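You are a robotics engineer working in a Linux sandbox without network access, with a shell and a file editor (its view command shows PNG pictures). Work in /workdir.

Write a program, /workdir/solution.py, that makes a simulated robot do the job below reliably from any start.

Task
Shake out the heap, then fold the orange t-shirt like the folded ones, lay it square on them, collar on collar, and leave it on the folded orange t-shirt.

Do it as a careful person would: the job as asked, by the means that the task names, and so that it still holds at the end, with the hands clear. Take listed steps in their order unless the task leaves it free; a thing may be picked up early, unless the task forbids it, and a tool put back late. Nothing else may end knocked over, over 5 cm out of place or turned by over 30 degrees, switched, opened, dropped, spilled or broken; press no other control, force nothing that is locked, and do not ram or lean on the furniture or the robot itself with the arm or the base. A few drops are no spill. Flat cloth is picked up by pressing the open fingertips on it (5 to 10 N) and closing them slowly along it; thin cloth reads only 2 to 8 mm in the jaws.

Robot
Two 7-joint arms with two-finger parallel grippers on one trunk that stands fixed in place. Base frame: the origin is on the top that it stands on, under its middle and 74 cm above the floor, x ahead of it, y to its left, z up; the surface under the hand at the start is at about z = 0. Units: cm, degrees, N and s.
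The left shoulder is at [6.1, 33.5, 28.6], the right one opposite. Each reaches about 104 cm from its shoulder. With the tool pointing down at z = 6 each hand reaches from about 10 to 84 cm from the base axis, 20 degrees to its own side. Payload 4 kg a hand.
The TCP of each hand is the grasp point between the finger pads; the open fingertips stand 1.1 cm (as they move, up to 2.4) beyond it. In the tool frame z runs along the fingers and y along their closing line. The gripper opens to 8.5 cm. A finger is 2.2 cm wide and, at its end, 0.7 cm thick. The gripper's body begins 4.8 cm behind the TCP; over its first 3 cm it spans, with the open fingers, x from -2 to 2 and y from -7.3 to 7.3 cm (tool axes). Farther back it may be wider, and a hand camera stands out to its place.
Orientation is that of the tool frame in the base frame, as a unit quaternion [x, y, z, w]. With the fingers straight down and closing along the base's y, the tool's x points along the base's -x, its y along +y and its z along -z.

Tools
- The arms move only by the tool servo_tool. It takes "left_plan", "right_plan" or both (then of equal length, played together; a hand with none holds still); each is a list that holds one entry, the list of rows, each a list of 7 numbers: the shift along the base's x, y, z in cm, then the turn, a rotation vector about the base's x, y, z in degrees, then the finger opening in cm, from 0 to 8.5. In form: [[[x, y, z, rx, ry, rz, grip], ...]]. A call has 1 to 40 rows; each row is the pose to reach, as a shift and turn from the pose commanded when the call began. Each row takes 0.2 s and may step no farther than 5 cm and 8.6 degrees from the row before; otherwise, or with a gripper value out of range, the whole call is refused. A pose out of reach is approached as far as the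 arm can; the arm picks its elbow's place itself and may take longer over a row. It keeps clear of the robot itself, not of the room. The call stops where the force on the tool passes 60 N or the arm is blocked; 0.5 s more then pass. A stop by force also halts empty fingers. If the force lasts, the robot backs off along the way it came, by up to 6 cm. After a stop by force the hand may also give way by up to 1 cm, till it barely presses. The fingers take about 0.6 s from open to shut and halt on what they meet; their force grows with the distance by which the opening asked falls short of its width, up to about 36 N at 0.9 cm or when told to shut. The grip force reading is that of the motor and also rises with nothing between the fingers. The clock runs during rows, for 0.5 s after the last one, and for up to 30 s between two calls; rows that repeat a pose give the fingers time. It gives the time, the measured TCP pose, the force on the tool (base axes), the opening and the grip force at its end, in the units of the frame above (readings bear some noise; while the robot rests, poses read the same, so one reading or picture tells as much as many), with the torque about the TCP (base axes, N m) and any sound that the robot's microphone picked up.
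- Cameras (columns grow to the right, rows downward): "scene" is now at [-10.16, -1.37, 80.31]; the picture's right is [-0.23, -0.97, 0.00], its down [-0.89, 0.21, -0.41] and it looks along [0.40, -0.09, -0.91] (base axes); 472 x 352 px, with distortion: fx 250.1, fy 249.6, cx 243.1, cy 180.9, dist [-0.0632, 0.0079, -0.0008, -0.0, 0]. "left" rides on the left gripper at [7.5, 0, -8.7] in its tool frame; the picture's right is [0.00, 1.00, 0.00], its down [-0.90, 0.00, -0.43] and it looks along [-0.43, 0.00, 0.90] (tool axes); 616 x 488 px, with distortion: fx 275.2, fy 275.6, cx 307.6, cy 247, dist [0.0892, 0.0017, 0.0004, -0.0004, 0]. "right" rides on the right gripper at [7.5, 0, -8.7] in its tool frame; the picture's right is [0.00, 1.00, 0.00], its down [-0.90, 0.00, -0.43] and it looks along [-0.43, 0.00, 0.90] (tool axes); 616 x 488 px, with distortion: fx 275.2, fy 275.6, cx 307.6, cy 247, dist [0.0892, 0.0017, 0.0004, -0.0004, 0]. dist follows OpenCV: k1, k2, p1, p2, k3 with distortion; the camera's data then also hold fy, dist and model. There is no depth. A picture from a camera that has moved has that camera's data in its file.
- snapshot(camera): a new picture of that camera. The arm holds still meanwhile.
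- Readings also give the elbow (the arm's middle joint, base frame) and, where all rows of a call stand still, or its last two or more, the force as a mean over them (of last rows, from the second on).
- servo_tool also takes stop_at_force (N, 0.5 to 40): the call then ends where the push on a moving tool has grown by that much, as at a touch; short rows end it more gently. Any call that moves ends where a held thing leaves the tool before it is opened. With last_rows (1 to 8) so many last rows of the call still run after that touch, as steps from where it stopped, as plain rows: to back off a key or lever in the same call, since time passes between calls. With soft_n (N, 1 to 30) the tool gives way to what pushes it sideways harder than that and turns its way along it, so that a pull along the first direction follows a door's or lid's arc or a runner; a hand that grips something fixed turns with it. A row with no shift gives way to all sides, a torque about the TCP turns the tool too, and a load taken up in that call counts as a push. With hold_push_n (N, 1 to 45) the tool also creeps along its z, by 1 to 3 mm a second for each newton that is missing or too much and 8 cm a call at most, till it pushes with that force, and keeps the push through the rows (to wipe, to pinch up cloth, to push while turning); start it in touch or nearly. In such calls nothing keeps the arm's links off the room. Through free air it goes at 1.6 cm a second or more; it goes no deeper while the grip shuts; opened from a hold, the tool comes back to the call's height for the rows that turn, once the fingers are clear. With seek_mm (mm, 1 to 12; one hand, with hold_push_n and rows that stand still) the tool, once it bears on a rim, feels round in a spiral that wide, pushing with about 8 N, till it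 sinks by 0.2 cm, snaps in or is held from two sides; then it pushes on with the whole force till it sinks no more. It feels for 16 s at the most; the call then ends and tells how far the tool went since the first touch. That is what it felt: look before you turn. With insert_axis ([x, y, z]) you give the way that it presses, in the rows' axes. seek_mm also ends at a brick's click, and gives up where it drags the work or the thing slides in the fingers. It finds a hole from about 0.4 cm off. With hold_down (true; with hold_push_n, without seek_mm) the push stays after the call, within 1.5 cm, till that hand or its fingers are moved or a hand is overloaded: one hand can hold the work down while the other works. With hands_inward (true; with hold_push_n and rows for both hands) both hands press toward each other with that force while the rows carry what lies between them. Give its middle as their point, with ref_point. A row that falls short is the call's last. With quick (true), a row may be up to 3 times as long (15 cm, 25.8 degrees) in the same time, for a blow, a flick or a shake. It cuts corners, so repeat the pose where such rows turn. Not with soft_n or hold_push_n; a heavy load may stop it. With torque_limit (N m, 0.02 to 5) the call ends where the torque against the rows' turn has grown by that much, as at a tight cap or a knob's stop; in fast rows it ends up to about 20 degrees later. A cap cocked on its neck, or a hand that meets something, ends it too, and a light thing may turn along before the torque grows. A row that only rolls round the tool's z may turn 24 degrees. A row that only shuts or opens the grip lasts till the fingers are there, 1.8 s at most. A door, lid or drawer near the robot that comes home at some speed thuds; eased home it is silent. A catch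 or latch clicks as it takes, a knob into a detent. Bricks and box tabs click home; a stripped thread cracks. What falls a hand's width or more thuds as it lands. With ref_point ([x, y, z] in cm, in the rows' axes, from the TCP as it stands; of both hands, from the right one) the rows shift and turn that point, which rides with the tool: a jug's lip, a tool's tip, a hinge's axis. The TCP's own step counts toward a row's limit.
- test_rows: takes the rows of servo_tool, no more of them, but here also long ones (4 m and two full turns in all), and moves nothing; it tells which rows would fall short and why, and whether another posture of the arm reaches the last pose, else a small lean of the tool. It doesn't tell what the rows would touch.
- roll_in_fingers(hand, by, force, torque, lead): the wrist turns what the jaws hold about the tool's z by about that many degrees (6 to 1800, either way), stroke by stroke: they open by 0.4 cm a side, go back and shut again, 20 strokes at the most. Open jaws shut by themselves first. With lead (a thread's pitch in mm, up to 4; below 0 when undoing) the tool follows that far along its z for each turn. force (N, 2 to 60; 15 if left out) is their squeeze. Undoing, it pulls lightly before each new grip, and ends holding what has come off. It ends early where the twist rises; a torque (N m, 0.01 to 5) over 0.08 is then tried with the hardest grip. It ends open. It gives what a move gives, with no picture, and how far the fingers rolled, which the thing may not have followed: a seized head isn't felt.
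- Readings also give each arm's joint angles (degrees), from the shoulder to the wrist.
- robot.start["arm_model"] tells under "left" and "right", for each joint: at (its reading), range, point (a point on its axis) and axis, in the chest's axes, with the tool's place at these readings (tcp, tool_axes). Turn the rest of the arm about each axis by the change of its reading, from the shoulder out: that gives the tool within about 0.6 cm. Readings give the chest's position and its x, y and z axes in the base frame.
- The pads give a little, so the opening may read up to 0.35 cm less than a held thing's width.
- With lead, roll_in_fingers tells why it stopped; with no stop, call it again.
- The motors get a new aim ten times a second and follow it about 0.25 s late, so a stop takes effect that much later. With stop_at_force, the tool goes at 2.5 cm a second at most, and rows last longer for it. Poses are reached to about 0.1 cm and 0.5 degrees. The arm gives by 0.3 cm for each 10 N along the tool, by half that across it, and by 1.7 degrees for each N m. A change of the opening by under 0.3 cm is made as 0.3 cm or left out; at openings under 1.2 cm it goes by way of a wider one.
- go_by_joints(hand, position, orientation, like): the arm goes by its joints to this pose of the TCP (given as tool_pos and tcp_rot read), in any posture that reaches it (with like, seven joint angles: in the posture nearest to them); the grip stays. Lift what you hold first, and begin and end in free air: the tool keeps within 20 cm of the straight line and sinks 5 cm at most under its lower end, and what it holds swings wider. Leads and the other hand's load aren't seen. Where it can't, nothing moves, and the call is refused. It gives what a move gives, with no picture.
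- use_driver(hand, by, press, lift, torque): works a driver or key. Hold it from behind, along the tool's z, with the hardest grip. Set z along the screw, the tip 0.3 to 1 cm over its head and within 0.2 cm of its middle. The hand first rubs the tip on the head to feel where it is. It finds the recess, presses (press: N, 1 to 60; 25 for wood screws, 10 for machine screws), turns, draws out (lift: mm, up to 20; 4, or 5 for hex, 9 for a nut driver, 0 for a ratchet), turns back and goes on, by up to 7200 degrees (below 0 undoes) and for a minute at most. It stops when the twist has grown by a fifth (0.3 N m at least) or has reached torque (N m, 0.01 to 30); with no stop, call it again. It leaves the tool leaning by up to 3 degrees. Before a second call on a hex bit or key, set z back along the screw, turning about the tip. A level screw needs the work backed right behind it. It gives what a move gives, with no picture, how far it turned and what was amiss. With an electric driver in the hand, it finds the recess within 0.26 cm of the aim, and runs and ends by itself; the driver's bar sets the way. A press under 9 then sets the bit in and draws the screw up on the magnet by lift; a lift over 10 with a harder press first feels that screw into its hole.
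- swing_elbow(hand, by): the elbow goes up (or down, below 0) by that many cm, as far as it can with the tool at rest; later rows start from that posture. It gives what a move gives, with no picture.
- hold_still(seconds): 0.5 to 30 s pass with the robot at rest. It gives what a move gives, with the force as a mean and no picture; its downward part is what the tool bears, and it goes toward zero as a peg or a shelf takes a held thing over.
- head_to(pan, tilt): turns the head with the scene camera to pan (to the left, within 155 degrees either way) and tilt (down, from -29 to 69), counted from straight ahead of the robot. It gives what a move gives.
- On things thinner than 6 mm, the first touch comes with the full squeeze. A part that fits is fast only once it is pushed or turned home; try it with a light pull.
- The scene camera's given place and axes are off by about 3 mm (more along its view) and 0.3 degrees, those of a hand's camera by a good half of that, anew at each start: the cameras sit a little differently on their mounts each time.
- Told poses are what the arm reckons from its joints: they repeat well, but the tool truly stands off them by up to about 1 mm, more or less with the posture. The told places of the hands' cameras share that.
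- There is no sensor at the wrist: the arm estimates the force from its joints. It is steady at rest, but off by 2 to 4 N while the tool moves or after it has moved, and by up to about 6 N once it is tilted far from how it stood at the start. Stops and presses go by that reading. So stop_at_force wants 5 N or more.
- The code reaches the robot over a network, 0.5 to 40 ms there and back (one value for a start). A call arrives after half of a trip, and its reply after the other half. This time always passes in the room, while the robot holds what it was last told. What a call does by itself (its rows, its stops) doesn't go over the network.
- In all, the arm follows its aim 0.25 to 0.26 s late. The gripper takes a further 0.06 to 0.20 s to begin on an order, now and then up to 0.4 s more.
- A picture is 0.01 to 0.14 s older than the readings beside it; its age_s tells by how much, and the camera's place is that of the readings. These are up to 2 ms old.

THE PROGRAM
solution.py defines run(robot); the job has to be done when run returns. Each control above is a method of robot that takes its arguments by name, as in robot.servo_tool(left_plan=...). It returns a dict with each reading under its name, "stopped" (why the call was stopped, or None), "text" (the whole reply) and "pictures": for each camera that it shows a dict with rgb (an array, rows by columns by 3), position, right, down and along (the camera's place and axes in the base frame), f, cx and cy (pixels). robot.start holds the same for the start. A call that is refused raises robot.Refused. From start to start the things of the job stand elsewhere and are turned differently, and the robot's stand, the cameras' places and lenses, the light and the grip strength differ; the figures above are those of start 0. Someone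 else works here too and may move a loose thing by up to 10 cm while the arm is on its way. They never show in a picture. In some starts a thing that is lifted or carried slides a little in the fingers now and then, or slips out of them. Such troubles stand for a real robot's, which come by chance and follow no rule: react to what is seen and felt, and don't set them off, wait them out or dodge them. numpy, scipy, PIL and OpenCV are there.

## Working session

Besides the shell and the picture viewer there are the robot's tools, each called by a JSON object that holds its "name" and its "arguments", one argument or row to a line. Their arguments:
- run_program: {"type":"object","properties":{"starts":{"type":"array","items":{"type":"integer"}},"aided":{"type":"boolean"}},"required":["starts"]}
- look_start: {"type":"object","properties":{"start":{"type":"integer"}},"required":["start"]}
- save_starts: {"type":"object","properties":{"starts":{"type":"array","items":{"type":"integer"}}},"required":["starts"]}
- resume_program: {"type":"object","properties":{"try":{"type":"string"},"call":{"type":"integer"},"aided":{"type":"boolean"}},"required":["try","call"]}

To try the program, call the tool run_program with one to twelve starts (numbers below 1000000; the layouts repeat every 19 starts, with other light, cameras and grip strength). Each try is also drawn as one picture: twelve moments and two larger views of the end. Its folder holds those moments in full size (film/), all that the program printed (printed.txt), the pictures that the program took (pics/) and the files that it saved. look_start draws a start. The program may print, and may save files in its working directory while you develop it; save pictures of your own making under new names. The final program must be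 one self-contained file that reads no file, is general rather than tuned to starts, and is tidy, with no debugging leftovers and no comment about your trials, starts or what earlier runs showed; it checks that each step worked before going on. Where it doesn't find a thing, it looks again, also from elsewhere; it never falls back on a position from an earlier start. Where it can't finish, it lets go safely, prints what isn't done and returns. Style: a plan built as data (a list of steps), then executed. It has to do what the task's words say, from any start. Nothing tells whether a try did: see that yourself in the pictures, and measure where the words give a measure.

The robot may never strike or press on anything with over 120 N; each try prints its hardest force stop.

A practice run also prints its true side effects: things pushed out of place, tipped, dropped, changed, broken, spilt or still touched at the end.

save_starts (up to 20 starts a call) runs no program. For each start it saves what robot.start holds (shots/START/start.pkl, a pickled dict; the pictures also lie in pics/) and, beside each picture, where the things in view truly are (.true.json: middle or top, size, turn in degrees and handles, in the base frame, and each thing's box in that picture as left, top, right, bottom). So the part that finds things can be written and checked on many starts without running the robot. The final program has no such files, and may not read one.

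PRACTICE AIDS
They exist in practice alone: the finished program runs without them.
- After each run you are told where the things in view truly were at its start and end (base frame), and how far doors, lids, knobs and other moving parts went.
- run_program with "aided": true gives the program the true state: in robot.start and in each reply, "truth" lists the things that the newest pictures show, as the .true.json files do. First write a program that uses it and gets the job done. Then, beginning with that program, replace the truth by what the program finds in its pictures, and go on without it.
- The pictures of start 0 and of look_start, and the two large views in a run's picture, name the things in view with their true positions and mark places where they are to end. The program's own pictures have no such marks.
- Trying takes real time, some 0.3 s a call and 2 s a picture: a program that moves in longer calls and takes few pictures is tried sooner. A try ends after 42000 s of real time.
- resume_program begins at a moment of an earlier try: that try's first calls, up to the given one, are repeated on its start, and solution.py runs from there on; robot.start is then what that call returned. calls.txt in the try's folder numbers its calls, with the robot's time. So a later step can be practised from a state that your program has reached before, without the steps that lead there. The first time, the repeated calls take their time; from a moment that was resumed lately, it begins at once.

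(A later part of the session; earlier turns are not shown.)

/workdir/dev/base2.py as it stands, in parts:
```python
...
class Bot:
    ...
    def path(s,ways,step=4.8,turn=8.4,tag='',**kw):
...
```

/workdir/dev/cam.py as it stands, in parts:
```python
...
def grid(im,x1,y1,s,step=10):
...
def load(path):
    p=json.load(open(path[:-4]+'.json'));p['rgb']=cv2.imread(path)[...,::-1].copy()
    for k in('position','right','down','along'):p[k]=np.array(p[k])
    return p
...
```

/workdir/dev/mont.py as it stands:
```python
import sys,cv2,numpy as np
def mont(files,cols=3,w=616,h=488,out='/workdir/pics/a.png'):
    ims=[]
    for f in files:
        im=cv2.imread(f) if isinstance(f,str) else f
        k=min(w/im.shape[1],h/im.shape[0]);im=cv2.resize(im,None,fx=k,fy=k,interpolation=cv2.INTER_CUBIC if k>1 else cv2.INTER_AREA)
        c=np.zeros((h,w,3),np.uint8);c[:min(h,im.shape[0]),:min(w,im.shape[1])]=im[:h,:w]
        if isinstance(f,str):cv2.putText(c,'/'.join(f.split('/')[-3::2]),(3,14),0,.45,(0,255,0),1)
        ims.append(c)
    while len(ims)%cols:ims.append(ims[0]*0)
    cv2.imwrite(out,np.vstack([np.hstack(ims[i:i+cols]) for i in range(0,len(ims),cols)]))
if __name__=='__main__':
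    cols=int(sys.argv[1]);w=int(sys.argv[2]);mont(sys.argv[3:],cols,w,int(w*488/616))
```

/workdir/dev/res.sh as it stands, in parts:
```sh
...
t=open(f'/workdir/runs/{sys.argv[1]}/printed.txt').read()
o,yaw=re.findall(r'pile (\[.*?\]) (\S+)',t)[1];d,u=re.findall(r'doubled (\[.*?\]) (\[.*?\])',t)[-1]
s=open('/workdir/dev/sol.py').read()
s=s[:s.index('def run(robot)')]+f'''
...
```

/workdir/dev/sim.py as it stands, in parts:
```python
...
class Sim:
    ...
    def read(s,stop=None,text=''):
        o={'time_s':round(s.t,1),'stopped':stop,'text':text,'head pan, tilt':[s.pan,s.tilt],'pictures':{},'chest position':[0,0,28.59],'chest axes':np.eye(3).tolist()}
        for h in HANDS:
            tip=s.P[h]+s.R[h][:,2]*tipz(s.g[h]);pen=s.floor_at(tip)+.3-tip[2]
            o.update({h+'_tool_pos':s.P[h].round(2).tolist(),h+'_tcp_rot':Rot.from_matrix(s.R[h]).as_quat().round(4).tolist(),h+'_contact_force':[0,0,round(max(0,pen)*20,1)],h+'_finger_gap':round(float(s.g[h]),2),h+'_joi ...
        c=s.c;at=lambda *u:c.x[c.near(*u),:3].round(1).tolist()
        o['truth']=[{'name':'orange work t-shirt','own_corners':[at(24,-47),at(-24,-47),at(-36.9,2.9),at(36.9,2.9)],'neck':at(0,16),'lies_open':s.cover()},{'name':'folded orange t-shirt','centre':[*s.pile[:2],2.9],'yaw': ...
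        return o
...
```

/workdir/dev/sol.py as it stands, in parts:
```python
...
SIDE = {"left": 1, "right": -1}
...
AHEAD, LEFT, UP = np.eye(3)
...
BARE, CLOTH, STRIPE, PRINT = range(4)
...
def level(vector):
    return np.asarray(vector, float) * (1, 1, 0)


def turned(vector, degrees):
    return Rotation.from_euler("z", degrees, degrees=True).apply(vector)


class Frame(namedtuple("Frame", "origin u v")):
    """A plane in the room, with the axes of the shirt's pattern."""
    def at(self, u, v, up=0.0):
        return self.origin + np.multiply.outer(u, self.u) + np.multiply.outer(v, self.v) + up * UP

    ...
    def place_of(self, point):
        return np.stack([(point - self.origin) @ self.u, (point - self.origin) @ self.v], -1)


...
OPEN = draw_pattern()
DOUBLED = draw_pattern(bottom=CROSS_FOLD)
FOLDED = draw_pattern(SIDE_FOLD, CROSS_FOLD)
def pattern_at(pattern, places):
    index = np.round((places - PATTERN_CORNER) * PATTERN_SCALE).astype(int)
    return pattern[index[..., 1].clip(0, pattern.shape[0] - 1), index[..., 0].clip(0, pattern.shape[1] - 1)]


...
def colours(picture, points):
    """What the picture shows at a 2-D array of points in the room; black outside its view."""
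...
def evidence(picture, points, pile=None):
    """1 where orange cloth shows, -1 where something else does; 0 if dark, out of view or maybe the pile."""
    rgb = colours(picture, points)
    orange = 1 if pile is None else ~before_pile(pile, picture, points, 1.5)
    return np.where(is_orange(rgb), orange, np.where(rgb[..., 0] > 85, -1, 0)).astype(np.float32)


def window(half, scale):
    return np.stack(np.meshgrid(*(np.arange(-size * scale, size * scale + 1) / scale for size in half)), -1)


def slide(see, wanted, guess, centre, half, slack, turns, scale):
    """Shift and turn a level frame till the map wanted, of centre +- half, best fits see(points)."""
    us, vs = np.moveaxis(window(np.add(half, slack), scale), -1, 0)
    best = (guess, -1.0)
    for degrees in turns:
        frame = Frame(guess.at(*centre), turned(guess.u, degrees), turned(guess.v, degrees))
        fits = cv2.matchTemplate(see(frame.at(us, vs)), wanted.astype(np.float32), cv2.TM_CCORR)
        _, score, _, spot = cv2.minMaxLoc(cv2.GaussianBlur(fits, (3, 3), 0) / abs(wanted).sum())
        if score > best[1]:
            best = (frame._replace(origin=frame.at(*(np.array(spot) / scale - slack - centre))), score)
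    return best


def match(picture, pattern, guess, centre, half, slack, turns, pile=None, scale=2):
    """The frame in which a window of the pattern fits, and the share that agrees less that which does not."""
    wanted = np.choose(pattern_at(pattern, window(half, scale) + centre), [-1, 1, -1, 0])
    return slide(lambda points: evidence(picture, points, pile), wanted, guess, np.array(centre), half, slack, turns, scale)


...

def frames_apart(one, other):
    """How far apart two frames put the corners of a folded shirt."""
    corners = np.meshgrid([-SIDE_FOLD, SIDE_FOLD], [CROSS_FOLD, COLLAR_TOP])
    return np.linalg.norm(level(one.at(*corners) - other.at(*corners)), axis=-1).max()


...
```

View /workdir/runs/016_start30/film.png

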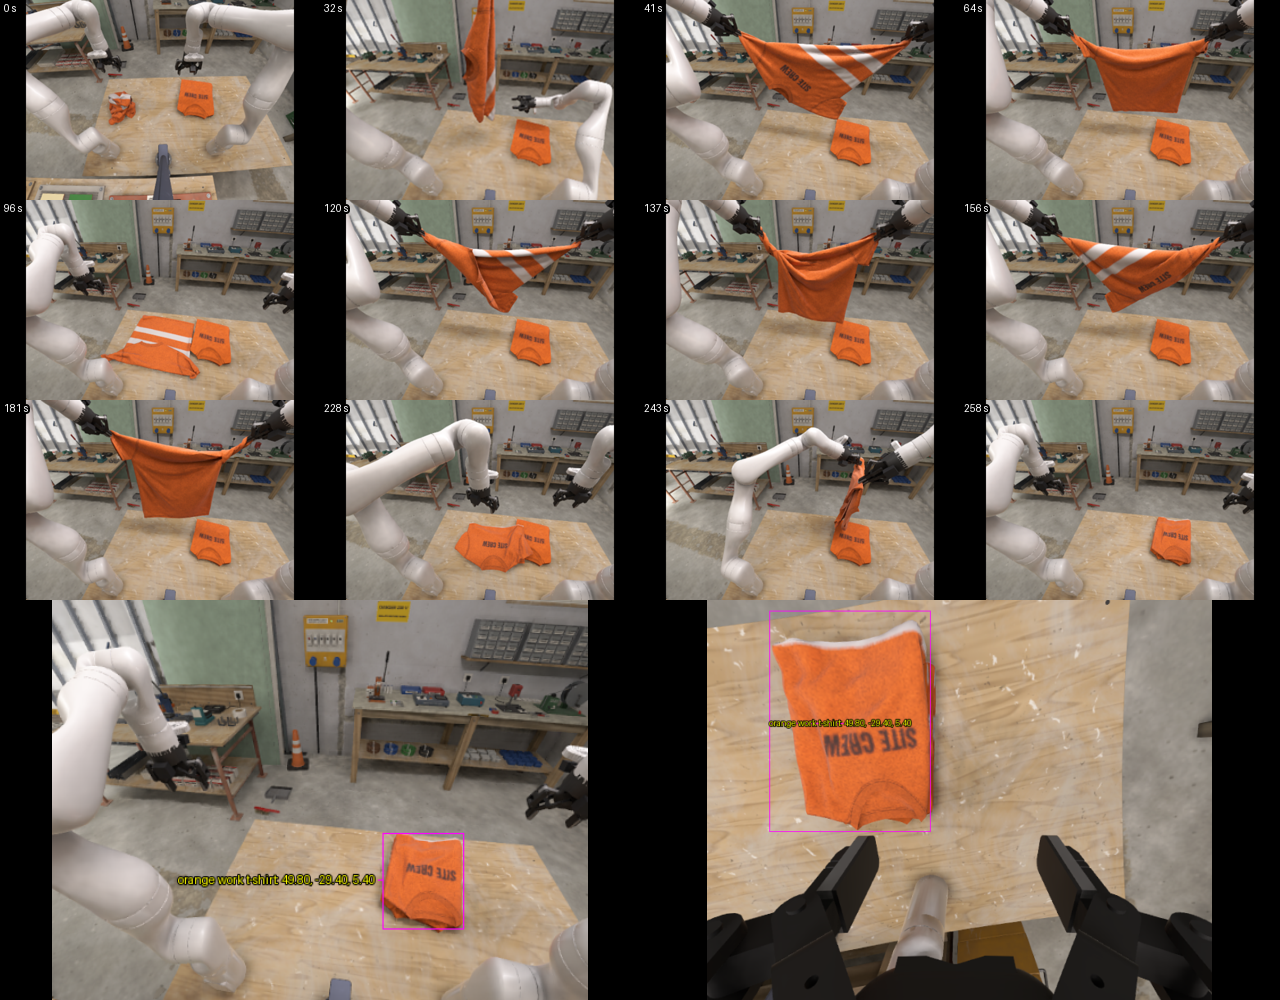

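```bash
cd /workdir; cat dev/dbl.py; ls runs/016_start30/pics | tail -30; ls runs/016_start19/pics | tail -24
```

```text
"""top views of the doubled shirt"""
import sys,glob,re;sys.path.insert(0,'/workdir/dev')
import cam,sol,mont,numpy as np,cv2
ims=[];S=7
for run in sys.argv[1:]:
    t=open(f'/workdir/runs/{run}/printed.txt').read();m=re.findall(r'doubled (\[.*?\]) (\[.*?\])',t)[-1];o,u=map(lambda x:np.array(eval(x)),m)
    fr=sol.Frame(o,u,sol.turned(u,90));fs=[f for f in sorted(glob.glob(f'/workdir/runs/{run}/pics/*.png')) if 'scene' not in f]
    p=cam.load(fs[-2]);im=sol.colours(p,fr.grid(np.arange(40,-32,-1/S),np.arange(-24,24,1/S))).astype(np.uint8)[...,::-1].copy()
    P=lambda u,v:(int((40-u)*S),int((v+24)*S))
    cv2.rectangle(im,P(13.75,-17.3),P(-13.75,19),(255,0,0),1)
    for v in(9.5,-13):cv2.circle(im,P(13.75,v),4,(0,255,0),1)
    cv2.putText(im,run,(3,12),0,.45,(0,0,0),1);ims.append(im)
mont.mont(ims,min(3,len(ims)),72*S,48*S)
166_left.json
166_left.png
173_scene.json
173_scene.png
176_scene.json
176_scene.png
179_scene.json
179_scene.png
182_scene.json
182_scene.png
190_scene.json
190_scene.png
191_left.json
191_left.png
192_right.json
192_right.png
205_scene.json
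205_scene.png
206_right.json
206_right.png
207_left.json
207_left.png
218_scene.json
218_scene.png
221_scene.json
221_scene.png
227_right.json
227_right.png
228_scene.json
228_scene.png
101_scene.json
101_scene.png
104_scene.json
104_scene.png
113_scene.json
113_scene.png
114_left.json
114_left.png
115_right.json
115_right.png
129_scene.json
129_scene.png
130_right.json
130_right.png
131_left.json
131_left.png
142_scene.json
142_scene.png
145_scene.json
145_scene.png
152_right.json
152_right.png
153_scene.json
153_scene.png
```

```bash
cd /workdir; python3 dev/dbl.py 016_start19 016_start30 013_start35; cp pics/a.png pics/b.png; A=runs/016_start19/pics; B=runs/016_start30/pics; python3 dev/mont.py 3 616 $A/131_left.png $A/142_scene.png $A/152_right.png $B/207_left.png $B/218_scene.png $B/227_right.png
```

```text
(no output)
```

View /workdir/pics/b.png

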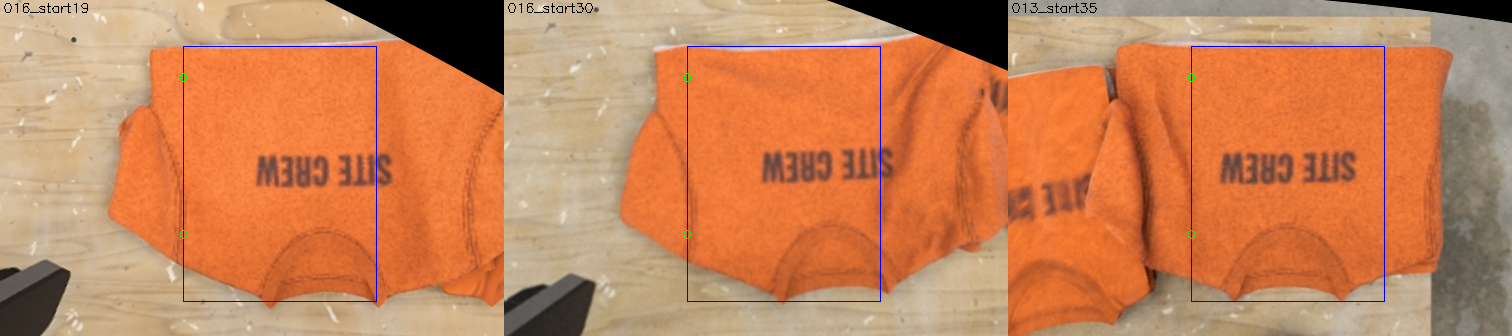

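View /workdir/pics/a.png

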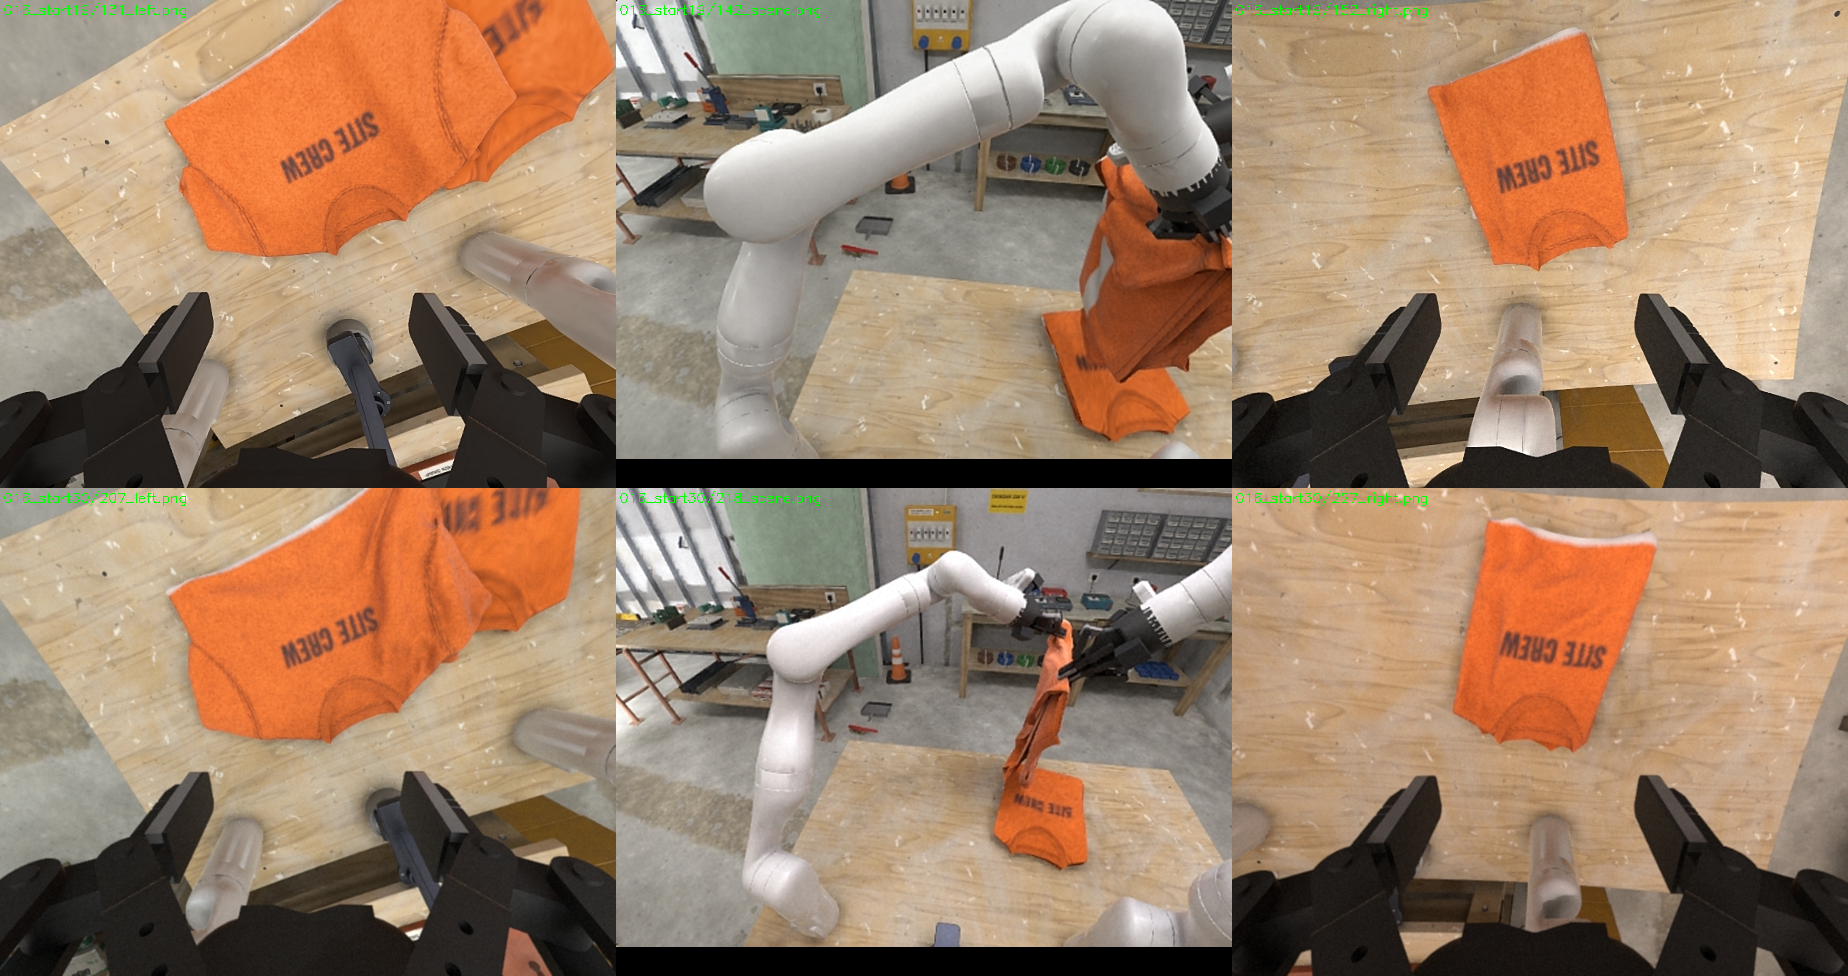

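```bash
cd /workdir; cat dev/meas.py; python3 dev/meas.py 016_start19 016_start30 013_start35 013_start20 012_start23
```

```text
"""python3 dev/meas.py RUN... : top views of the pile before and after, in the pile's frame, with the extents"""
import sys,glob,re,json;sys.path.insert(0,'/workdir/dev')
import cam,sol,mont,numpy as np,cv2
S=9
def truth(k):
    tr=[]
    for c in('scene','left','right'):tr+=json.load(open(f'/workdir/shots/{k%19}/pics/000_{c}.true.json'))['things']
    return [t for t in tr if t['name'].startswith('folded') and t['centre'][2]>2][0]
def view(f,fr,z):
    p=cam.load(f);a=np.arange(24,-24,-1/S);b=np.arange(21,-21,-1/S);B,A=np.meshgrid(b,a)
    return sol.colours(p,fr[0]+A[...,None]*fr[1]+B[...,None]*fr[2]+[0,0,z])
def box(im,a0,a1,b0,b1,col):cv2.rectangle(im,(int((21-b1)*S),int((24-a1)*S)),(int((21-b0)*S),int((24-a0)*S)),col,1)
def extent(rgb):
    r,g,b=np.moveaxis(rgb,-1,0);m=sol.is_orange(rgb);wood=np.median((r/(b+1))[~m&(r>90)]);white=(r/(b+1)<1+(wood-1)*.35)&(r>110)
    m=cv2.morphologyEx((m|white&(cv2.dilate(m.astype(np.uint8),np.ones((3*S,3*S)))>0)).astype(np.uint8),cv2.MORPH_OPEN,np.ones((7,7)))
    n,l=cv2.connectedComponents(m);m=l==np.bincount(l[l>0]).argmax();i,j=np.where(m);a,b=24-i/S,21-j/S
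    far=[a[abs(b-k)<1].max(initial=-99) for k in(11,0,-11)];lf=[b[abs(a-k)<1].max(initial=-99) for k in(-10,2,14)];rt=[b[abs(a-k)<1].min(initial=99) for k in(-10,2,14)]
    return m,f'along {a.min():.1f}..{a.max():.1f} across {b.min():.1f}..{b.max():.1f} | far {np.round(far,1)} left {np.round(lf,1)} right {np.round(rt,1)}'
ims=[]
for run in sys.argv[1:]:
    k=int(run.split('start')[1]);t=truth(k);y=np.radians(t['yaw']-90);fr=(np.r_[t['centre'][:2],0],np.array([np.cos(y),np.sin(y),0]),np.array([-np.sin(y),np.cos(y),0]))
    fs=[f for f in sorted(glob.glob(f'/workdir/runs/{run}/pics/*.png')) if 'scene' not in f and '/000_' not in f]
    im=view(fs[-1],fr,4.7);m,txt=extent(im);print(run,txt);im=im.astype(np.uint8)[...,::-1].copy()
    if len(sys.argv)<4:
        b=view(fs[0],fr,3.3);print('  before',extent(b)[1]);b=b.astype(np.uint8)[...,::-1].copy();box(b,-18.6,18.6,-14.3,14.3,(255,0,0));ims.append(b)
    box(im,-18.6,18.6,-14.3,14.3,(255,0,0));box(im,-21.1,21.1,-16.8,16.8,(0,0,0));cv2.putText(im,run,(3,12),0,.45,(0,0,0),1);ims.append(im)
mont.mont(ims,min(4,len(ims)),42*S,48*S)
print(t)
016_start19 along -18.6..17.8 across -14.2..14.6 | far [17.6 17.7 17.7] left [14.1 14.6 14.3] right [-13.9 -14.  -13.6]
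016_start30 along -18.1..21.3 across -14.2..13.9 | far [17.8 18.1 21.2] left [13.8 13.8 13.4] right [-13.8 -14.  -14.2]
013_start35 along -17.9..19.1 across -13.4..15.1 | far [18.3 18.2 17.1] left [14.8 14.8 14.4] right [-13.4 -12.9 -13.4]
013_start20 along -18.2..18.1 across -13.7..15.1 | far [17.9 17.6 17.9] left [14.7 14.3 13.9] right [-13.6 -13.1 -13.7]
012_start23 along -17.2..18.4 across -13.9..14.4 | far [18.3 18.2 18.2] left [14.1 13.8 13.2] right [-13.6 -13.2 -13.9]
{'name': 'folded orange t-shirt', 'centre': [42.9, 9.2, 2.9], 'size': [28.6, 37.2, 2.0], 'yaw': 87.0, 'tilt': 0, 'foot_top_z': [2.0, 3.9], 'box': [262, 181, 359, 273]}
```

View /workdir/pics/a.png

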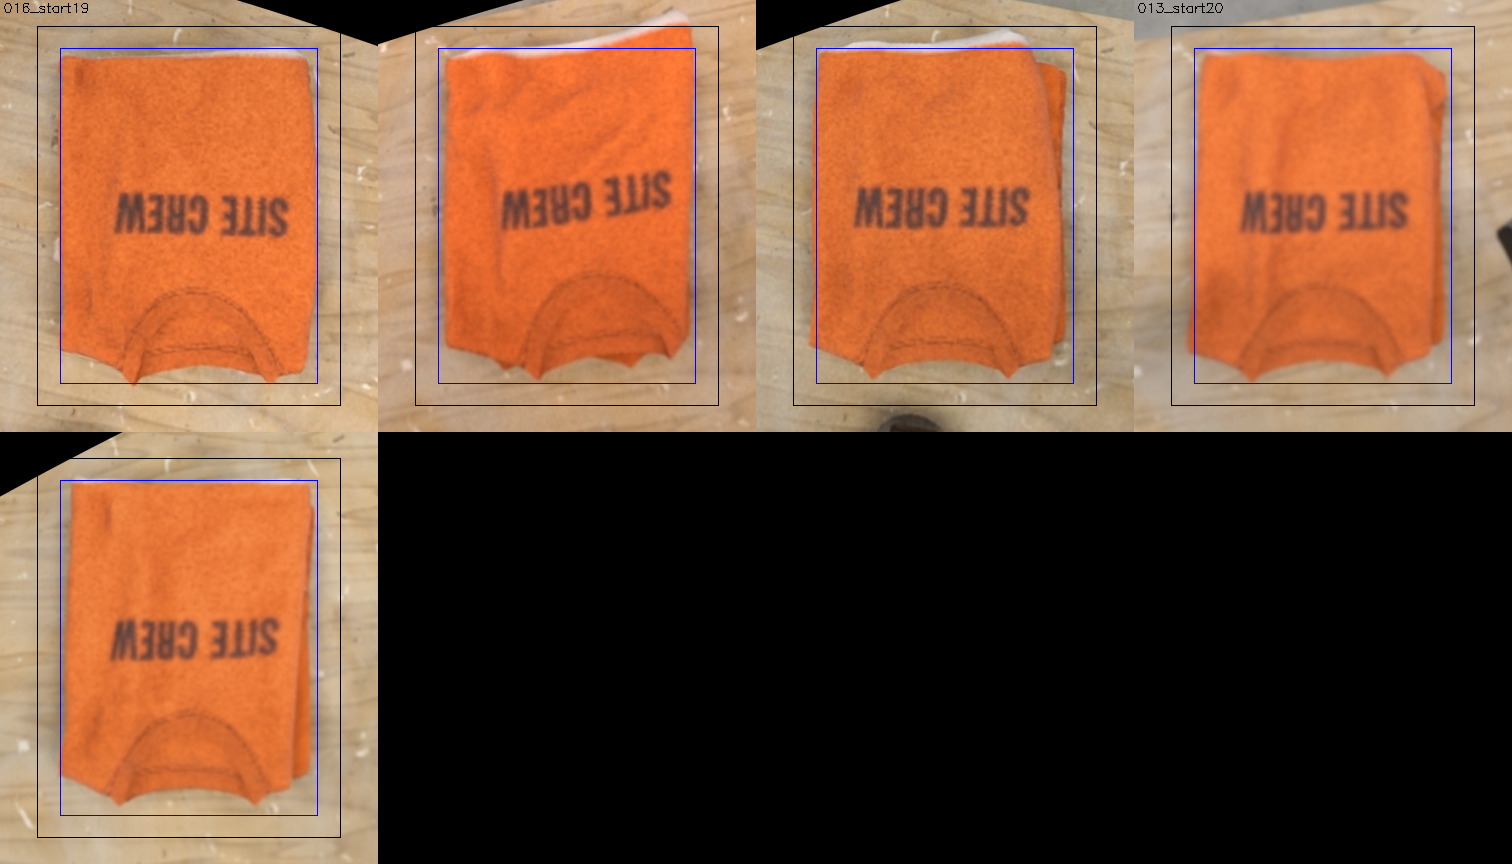

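```bash
cd /workdir; cat > dev/mid.py <<'P'
"""top views at the middle pinch: mid.py RUN ..."""
import sys,glob,re;sys.path.insert(0,'/workdir/dev')
import cam,sol,mont,numpy as np,cv2
ims=[];S=5
for run in sys.argv[1:]:
    L=open(f'/workdir/runs/{run}/printed.txt').read().split('\n');fs=[f for f in sorted(glob.glob(f'/workdir/runs/{run}/pics/*.png')) if '/000_' not in f];k=-1
    for l in L:
        if ' snap ' in l:k+=1
        m=re.match(r'middle (\w+) (\[.*?\]) ([\d.]+)',l)
        if m:
            o=np.array(eval(m[2]));p=cam.load(fs[k]);fr=sol.Frame(o,-sol.LEFT,-sol.AHEAD)
            im=sol.colours(p,fr.grid(np.arange(-30,30,1/S),np.arange(-36,30,1/S))).astype(np.uint8)[...,::-1].copy()
            cv2.circle(im,(30*S,36*S),4,(0,255,0),2);cv2.putText(im,f'{run} {m[1]} {m[3]} {fs[k][-13:-4]}',(3,12),0,.4,(255,0,0),1);ims.append(im)
mont.mont(ims,min(6,len(ims)),60*S,66*S)
P
python3 dev/mid.py 016_start30 016_start19 013_start35 013_start20 012_start23 012_start32
```

```text
(no output)
```

View /workdir/pics/a.png

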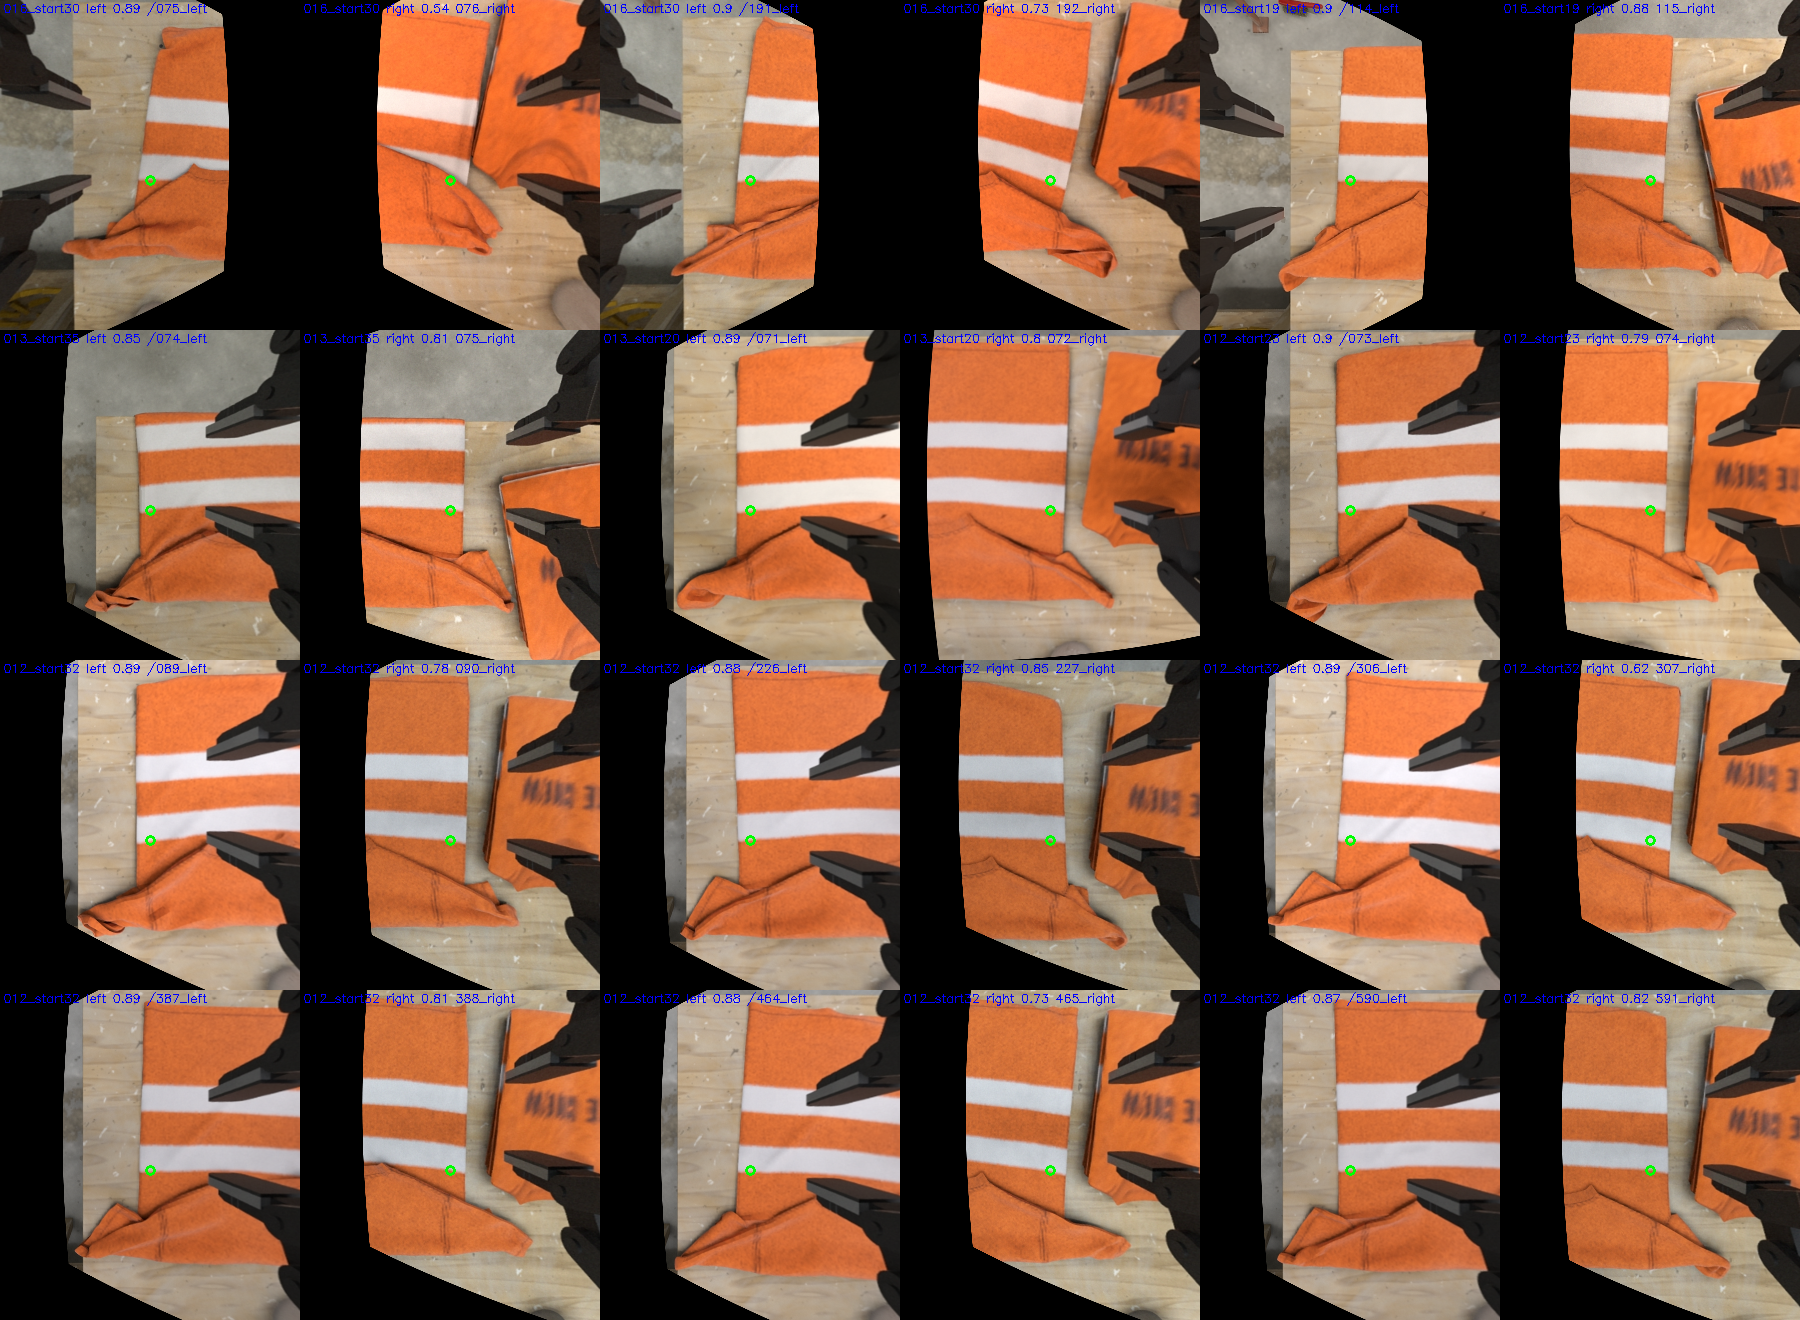

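```bash
cd /workdir; cp dev/sol.py dev/old/sol_016.py; python3 - <<'P'
s=open('dev/sol.py').read()
old=s[s.index("def slide(see, wanted"):s.index("def frames_apart(")]
new='''def correlate(image, kernel):
    return cv2.matchTemplate(image.astype(np.float32), kernel.astype(np.float32), cv2.TM_CCORR)


def slide(fit, guess, centre, half, slack, turns, scale):
    """Shift and turn a level frame till its window, centre +- half, has the best score in the map fit(points)."""
    us, vs = np.moveaxis(window(np.add(half, slack), scale), -1, 0)
    best = (guess, -1.0)
    for degrees in turns:
        frame = Frame(guess.at(*centre), turned(guess.u, degrees), turned(guess.v, degrees))
        _, score, _, spot = cv2.minMaxLoc(cv2.GaussianBlur(fit(frame.at(us, vs)), (3, 3), 0))
        if score > best[1]:
            best = (frame._replace(origin=frame.at(*(np.array(spot) / scale - slack - centre))), score)
    return best


def match(picture, pattern, guess, centre, half, slack, turns, pile=None, scale=2):
    """The frame in which a window of the pattern fits, and the share that agrees less that which does not.

    If the pile is given, half of the window may be hidden or lie over it at no cost.
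    """
    wanted = np.choose(pattern_at(pattern, window(half, scale) + centre), [-1, 1, -1, 0])
    least = float(abs(wanted).sum()) * (1 if pile is None else 0.5)

    def fit(points):
        seen = evidence(picture, points, pile)
        return correlate(seen, wanted) / np.maximum(correlate(abs(seen), abs(wanted)), least)

    return slide(fit, guess, np.array(centre), half, slack, turns, scale)


def match_pile(picture, guess, slack, turn):
    rough, _ = match(picture, FOLDED, guess, (0.0, 1.0), (18, 22), slack, range(-turn, turn + 1, 5), scale=1)
    return match(picture, FOLDED, rough, (0.0, 1.0), (18, 22), 2, np.arange(-3.5, 3.6, 0.7), scale=4)


def match_print(picture, guess, slack):
    """The frame that has the dark print in its middle, and how clearly that shows."""
    inside = pattern_at(OPEN, window((12, 4), 4)) == PRINT
    wanted = inside - inside.mean()

    def fit(points):
        red = colours(picture, points)[..., 0]
        dark = np.clip((1 - red / max(1, np.percentile(red, 65)) - 0.1) / 0.25, 0, 1)
        return correlate(dark, wanted / abs(wanted).sum())

    return slide(fit, guess, np.zeros(2), (12, 4), slack, np.arange(-10, 10.1, 1), 4)


'''
s=s.replace(old,new);open('dev/sol.py','w').write(s)
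P
cat > dev/fit.py <<'P'
"""re-run the two table fits on saved real pictures"""
import sys,glob,re;sys.path.insert(0,'/workdir/dev')
import cam,sol,mont,numpy as np,cv2
from sol import *
ims=[];jms=[];S=4;ang=lambda u:round(float(np.degrees(np.arctan2(-u[0],u[1]))),1)
for run in sys.argv[1:]:
    L=open(f'/workdir/runs/{run}/printed.txt').read().split('\n');fs=[f for f in sorted(glob.glob(f'/workdir/runs/{run}/pics/*.png')) if '/000_' not in f];k=-1;pile=None;n=0
    for l in L:
        if ' snap ' in l:k+=1
        m=re.match(r'pile (\[.*?\]) (\S+)',l)
        if m and n<2:n+=1;u=turned(LEFT,float(m[2]));pile=Frame(np.array(eval(m[1])),u,turned(u,90))
        m=re.match(r'middle (\w+) (\[.*?\]) ([\d.]+)',l)
        if m:
            o=np.array(eval(m[2]));p=cam.load(fs[k]);pl=np.array([22.*SIDE[m[1]],-16.6]);g=Frame(o+[1.5,-2,.2],LEFT,-AHEAD);g=g._replace(origin=g.at(*-pl))
            f,sc=match(p,OPEN,g,pl-(0,7),(9,13),10,range(-15,16,3),pile);sp=f.at(*pl);print(run,m[1],m[3],'->',round(sc,2),(sp-o)[:2].round(1),ang(f.u),sp.round(1))
            fr=Frame(o,-LEFT,-AHEAD);im=colours(p,fr.grid(np.arange(-14,14,1/10),np.arange(-20,22,1/10))).astype(np.uint8)[...,::-1].copy();a,b=fr.place_of(sp)
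            cv2.circle(im,(140,200),4,(0,255,0),1);cv2.circle(im,(int(140+a*10),int(200+b*10)),5,(255,0,0),2);cv2.putText(im,f'{run[-7:]} {m[1]} {sc:.2f}',(3,12),0,.5,(255,0,0),1);ims.append(im)
        m=re.match(r'doubled .*expected (\[.*?\])',l)
        if m:
            p=cam.load(fs[k]);g=Frame(np.array(eval(m[1])),LEFT,-AHEAD);pr,cl=match_print(p,g._replace(origin=g.origin+.7*UP),6)
            f0,s0=match(p,DOUBLED,g,(0.,1.),(18,22),5,np.arange(-6,6.1,1.5),pile,3)
            f,sc=match(p,DOUBLED,g._replace(origin=level(pr.origin)+.6*UP),(0.,1.),(18,22),(0,3),np.arange(-7,7.1,.7),pile,4)
            print(run,'DOUBLED print',g.place_of(pr.origin).round(2),ang(pr.u),round(cl,2),'| free',g.place_of(f0.origin).round(2),ang(f0.u),round(s0,2),'| tied',g.place_of(f.origin).round(2),ang(f.u),round(sc,2),round(frames_apart(f,pr),2))
            im=colours(p,f.grid(np.arange(36,-36,-1/7),np.arange(-24,24,1/7))).astype(np.uint8)[...,::-1].copy();P=lambda u,v:(int((36-u)*7),int((v+24)*7))
            cv2.rectangle(im,P(13.75,-17.3),P(-13.75,19),(255,0,0),1);cv2.putText(im,run,(3,12),0,.45,(0,0,0),1);jms.append(im)
import shutil
mont.mont(jms,3,504,336);shutil.copy('/workdir/pics/a.png','/workdir/pics/b.png');mont.mont(ims,min(9,len(ims)),200,300)
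P
python3 dev/fit.py 016_start30 016_start19 013_start35 013_start20 012_start23 012_start32
```

```text
016_start30 left 0.89 -> 0.89 [ 0.2 -0.1] -6.0 [35.6 33.9  0.2]
016_start30 right 0.54 -> 0.8 [-1.1 -5. ] -9.0 [ 29.3 -13.2   0.2]
016_start30 left 0.9 -> 0.9 [-0.4 -0. ] -3.0 [38.2 36.   0.2]
016_start30 right 0.73 -> 0.88 [-0.9 -0.5] -15.0 [31.3 -4.7  0.2]
016_start30 DOUBLED print [-1.25 -1.25] -0.0 0.31 | free [-0.94 -1.36] 1.5 0.95 | tied [-1.24 -1.25] 0.7 0.95 0.28
016_start19 left 0.9 -> 0.9 [0.1 0.4] -3.0 [40.5 28.6  0.2]
016_start19 right 0.88 -> 0.9 [ 0.1 -0.6] -3.0 [ 37.8 -16.1   0.2]
016_start19 DOUBLED print [-1.25 -1.  ] -0.0 0.31 | free [-1. -1.] -0.0 0.94 | tied [-1.25 -1.  ] 0.0 0.95 0.0
013_start35 left 0.85 -> 0.86 [-0.1 -0.4] 3.0 [37.6 68.6  0.2]
013_start35 right 0.81 -> 0.8 [ 0.1 -0.1] -3.0 [38.7 26.4  0.2]
013_start35 DOUBLED print [ 1.27 -0.98] 1.0 0.32 | free [ 1.67 -1.  ] -0.0 0.97 | tied [ 1.27 -0.98] 0.0 0.97 0.41
013_start20 left 0.89 -> 0.9 [-0.1  0.1] 3.0 [36.6 79.9  0.2]
013_start20 right 0.8 -> 0.88 [ 0.1 -0.6] -3.0 [36.6 36.8  0.2]
013_start20 DOUBLED print [ 0.56 -1.73] 2.0 0.32 | free [ 1.08 -1.97] 1.5 0.97 | tied [ 0.59 -1.73] 1.4 0.97 0.27
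012_start23 left 0.9 -> 0.9 [-0.1  0.1] 3.0 [35.9 73.1  0.2]
012_start23 right 0.79 -> 0.9 [ 0.1 -0.6] -3.0 [37.2 30.   0.2]
012_start23 DOUBLED print [ 0.53 -1.49] 1.0 0.31 | free [ 0.67 -1.67] -0.0 0.97 | tied [ 0.53 -1.74] 0.0 0.97 0.59
012_start32 left 0.89 -> 0.89 [-0.1  0.1] 3.0 [35.  60.8  0.2]
012_start32 right 0.78 -> 0.87 [-0.4 -0.5] -3.0 [35.7 17.9  0.2]
012_start32 left 0.88 -> 0.89 [0.4 0.1] 3.0 [37.4 62.5  0.2]
012_start32 right 0.85 -> 0.9 [ 0.  -0.5] -0.0 [37.5 19.2  0.2]
012_start32 left 0.89 -> 0.89 [ 0.1 -0.1] -3.0 [35.3 60.2  0.2]
012_start32 right 0.62 -> 0.87 [-1.5 -1.5] -6.0 [31.1 17.7  0.2]
012_start32 left 0.89 -> 0.88 [ 0.  -0.5] -0.0 [35.2 61.3  0.2]
012_start32 right 0.81 -> 0.88 [ 0.1 -0.6] -3.0 [32.7 18.3  0.2]
012_start32 left 0.88 -> 0.88 [-0.4 -0. ] -3.0 [36.3 60.7  0.2]
012_start32 right 0.73 -> 0.88 [-0.4 -0.6] -6.0 [32.4 17.8  0.2]
012_start32 left 0.87 -> 0.88 [-0.1  0.1] 3.0 [36.3 61.8  0.2]
012_start32 right 0.82 -> 0.89 [ 0. -1.] -0.0 [36.1 18.6  0.2]
```

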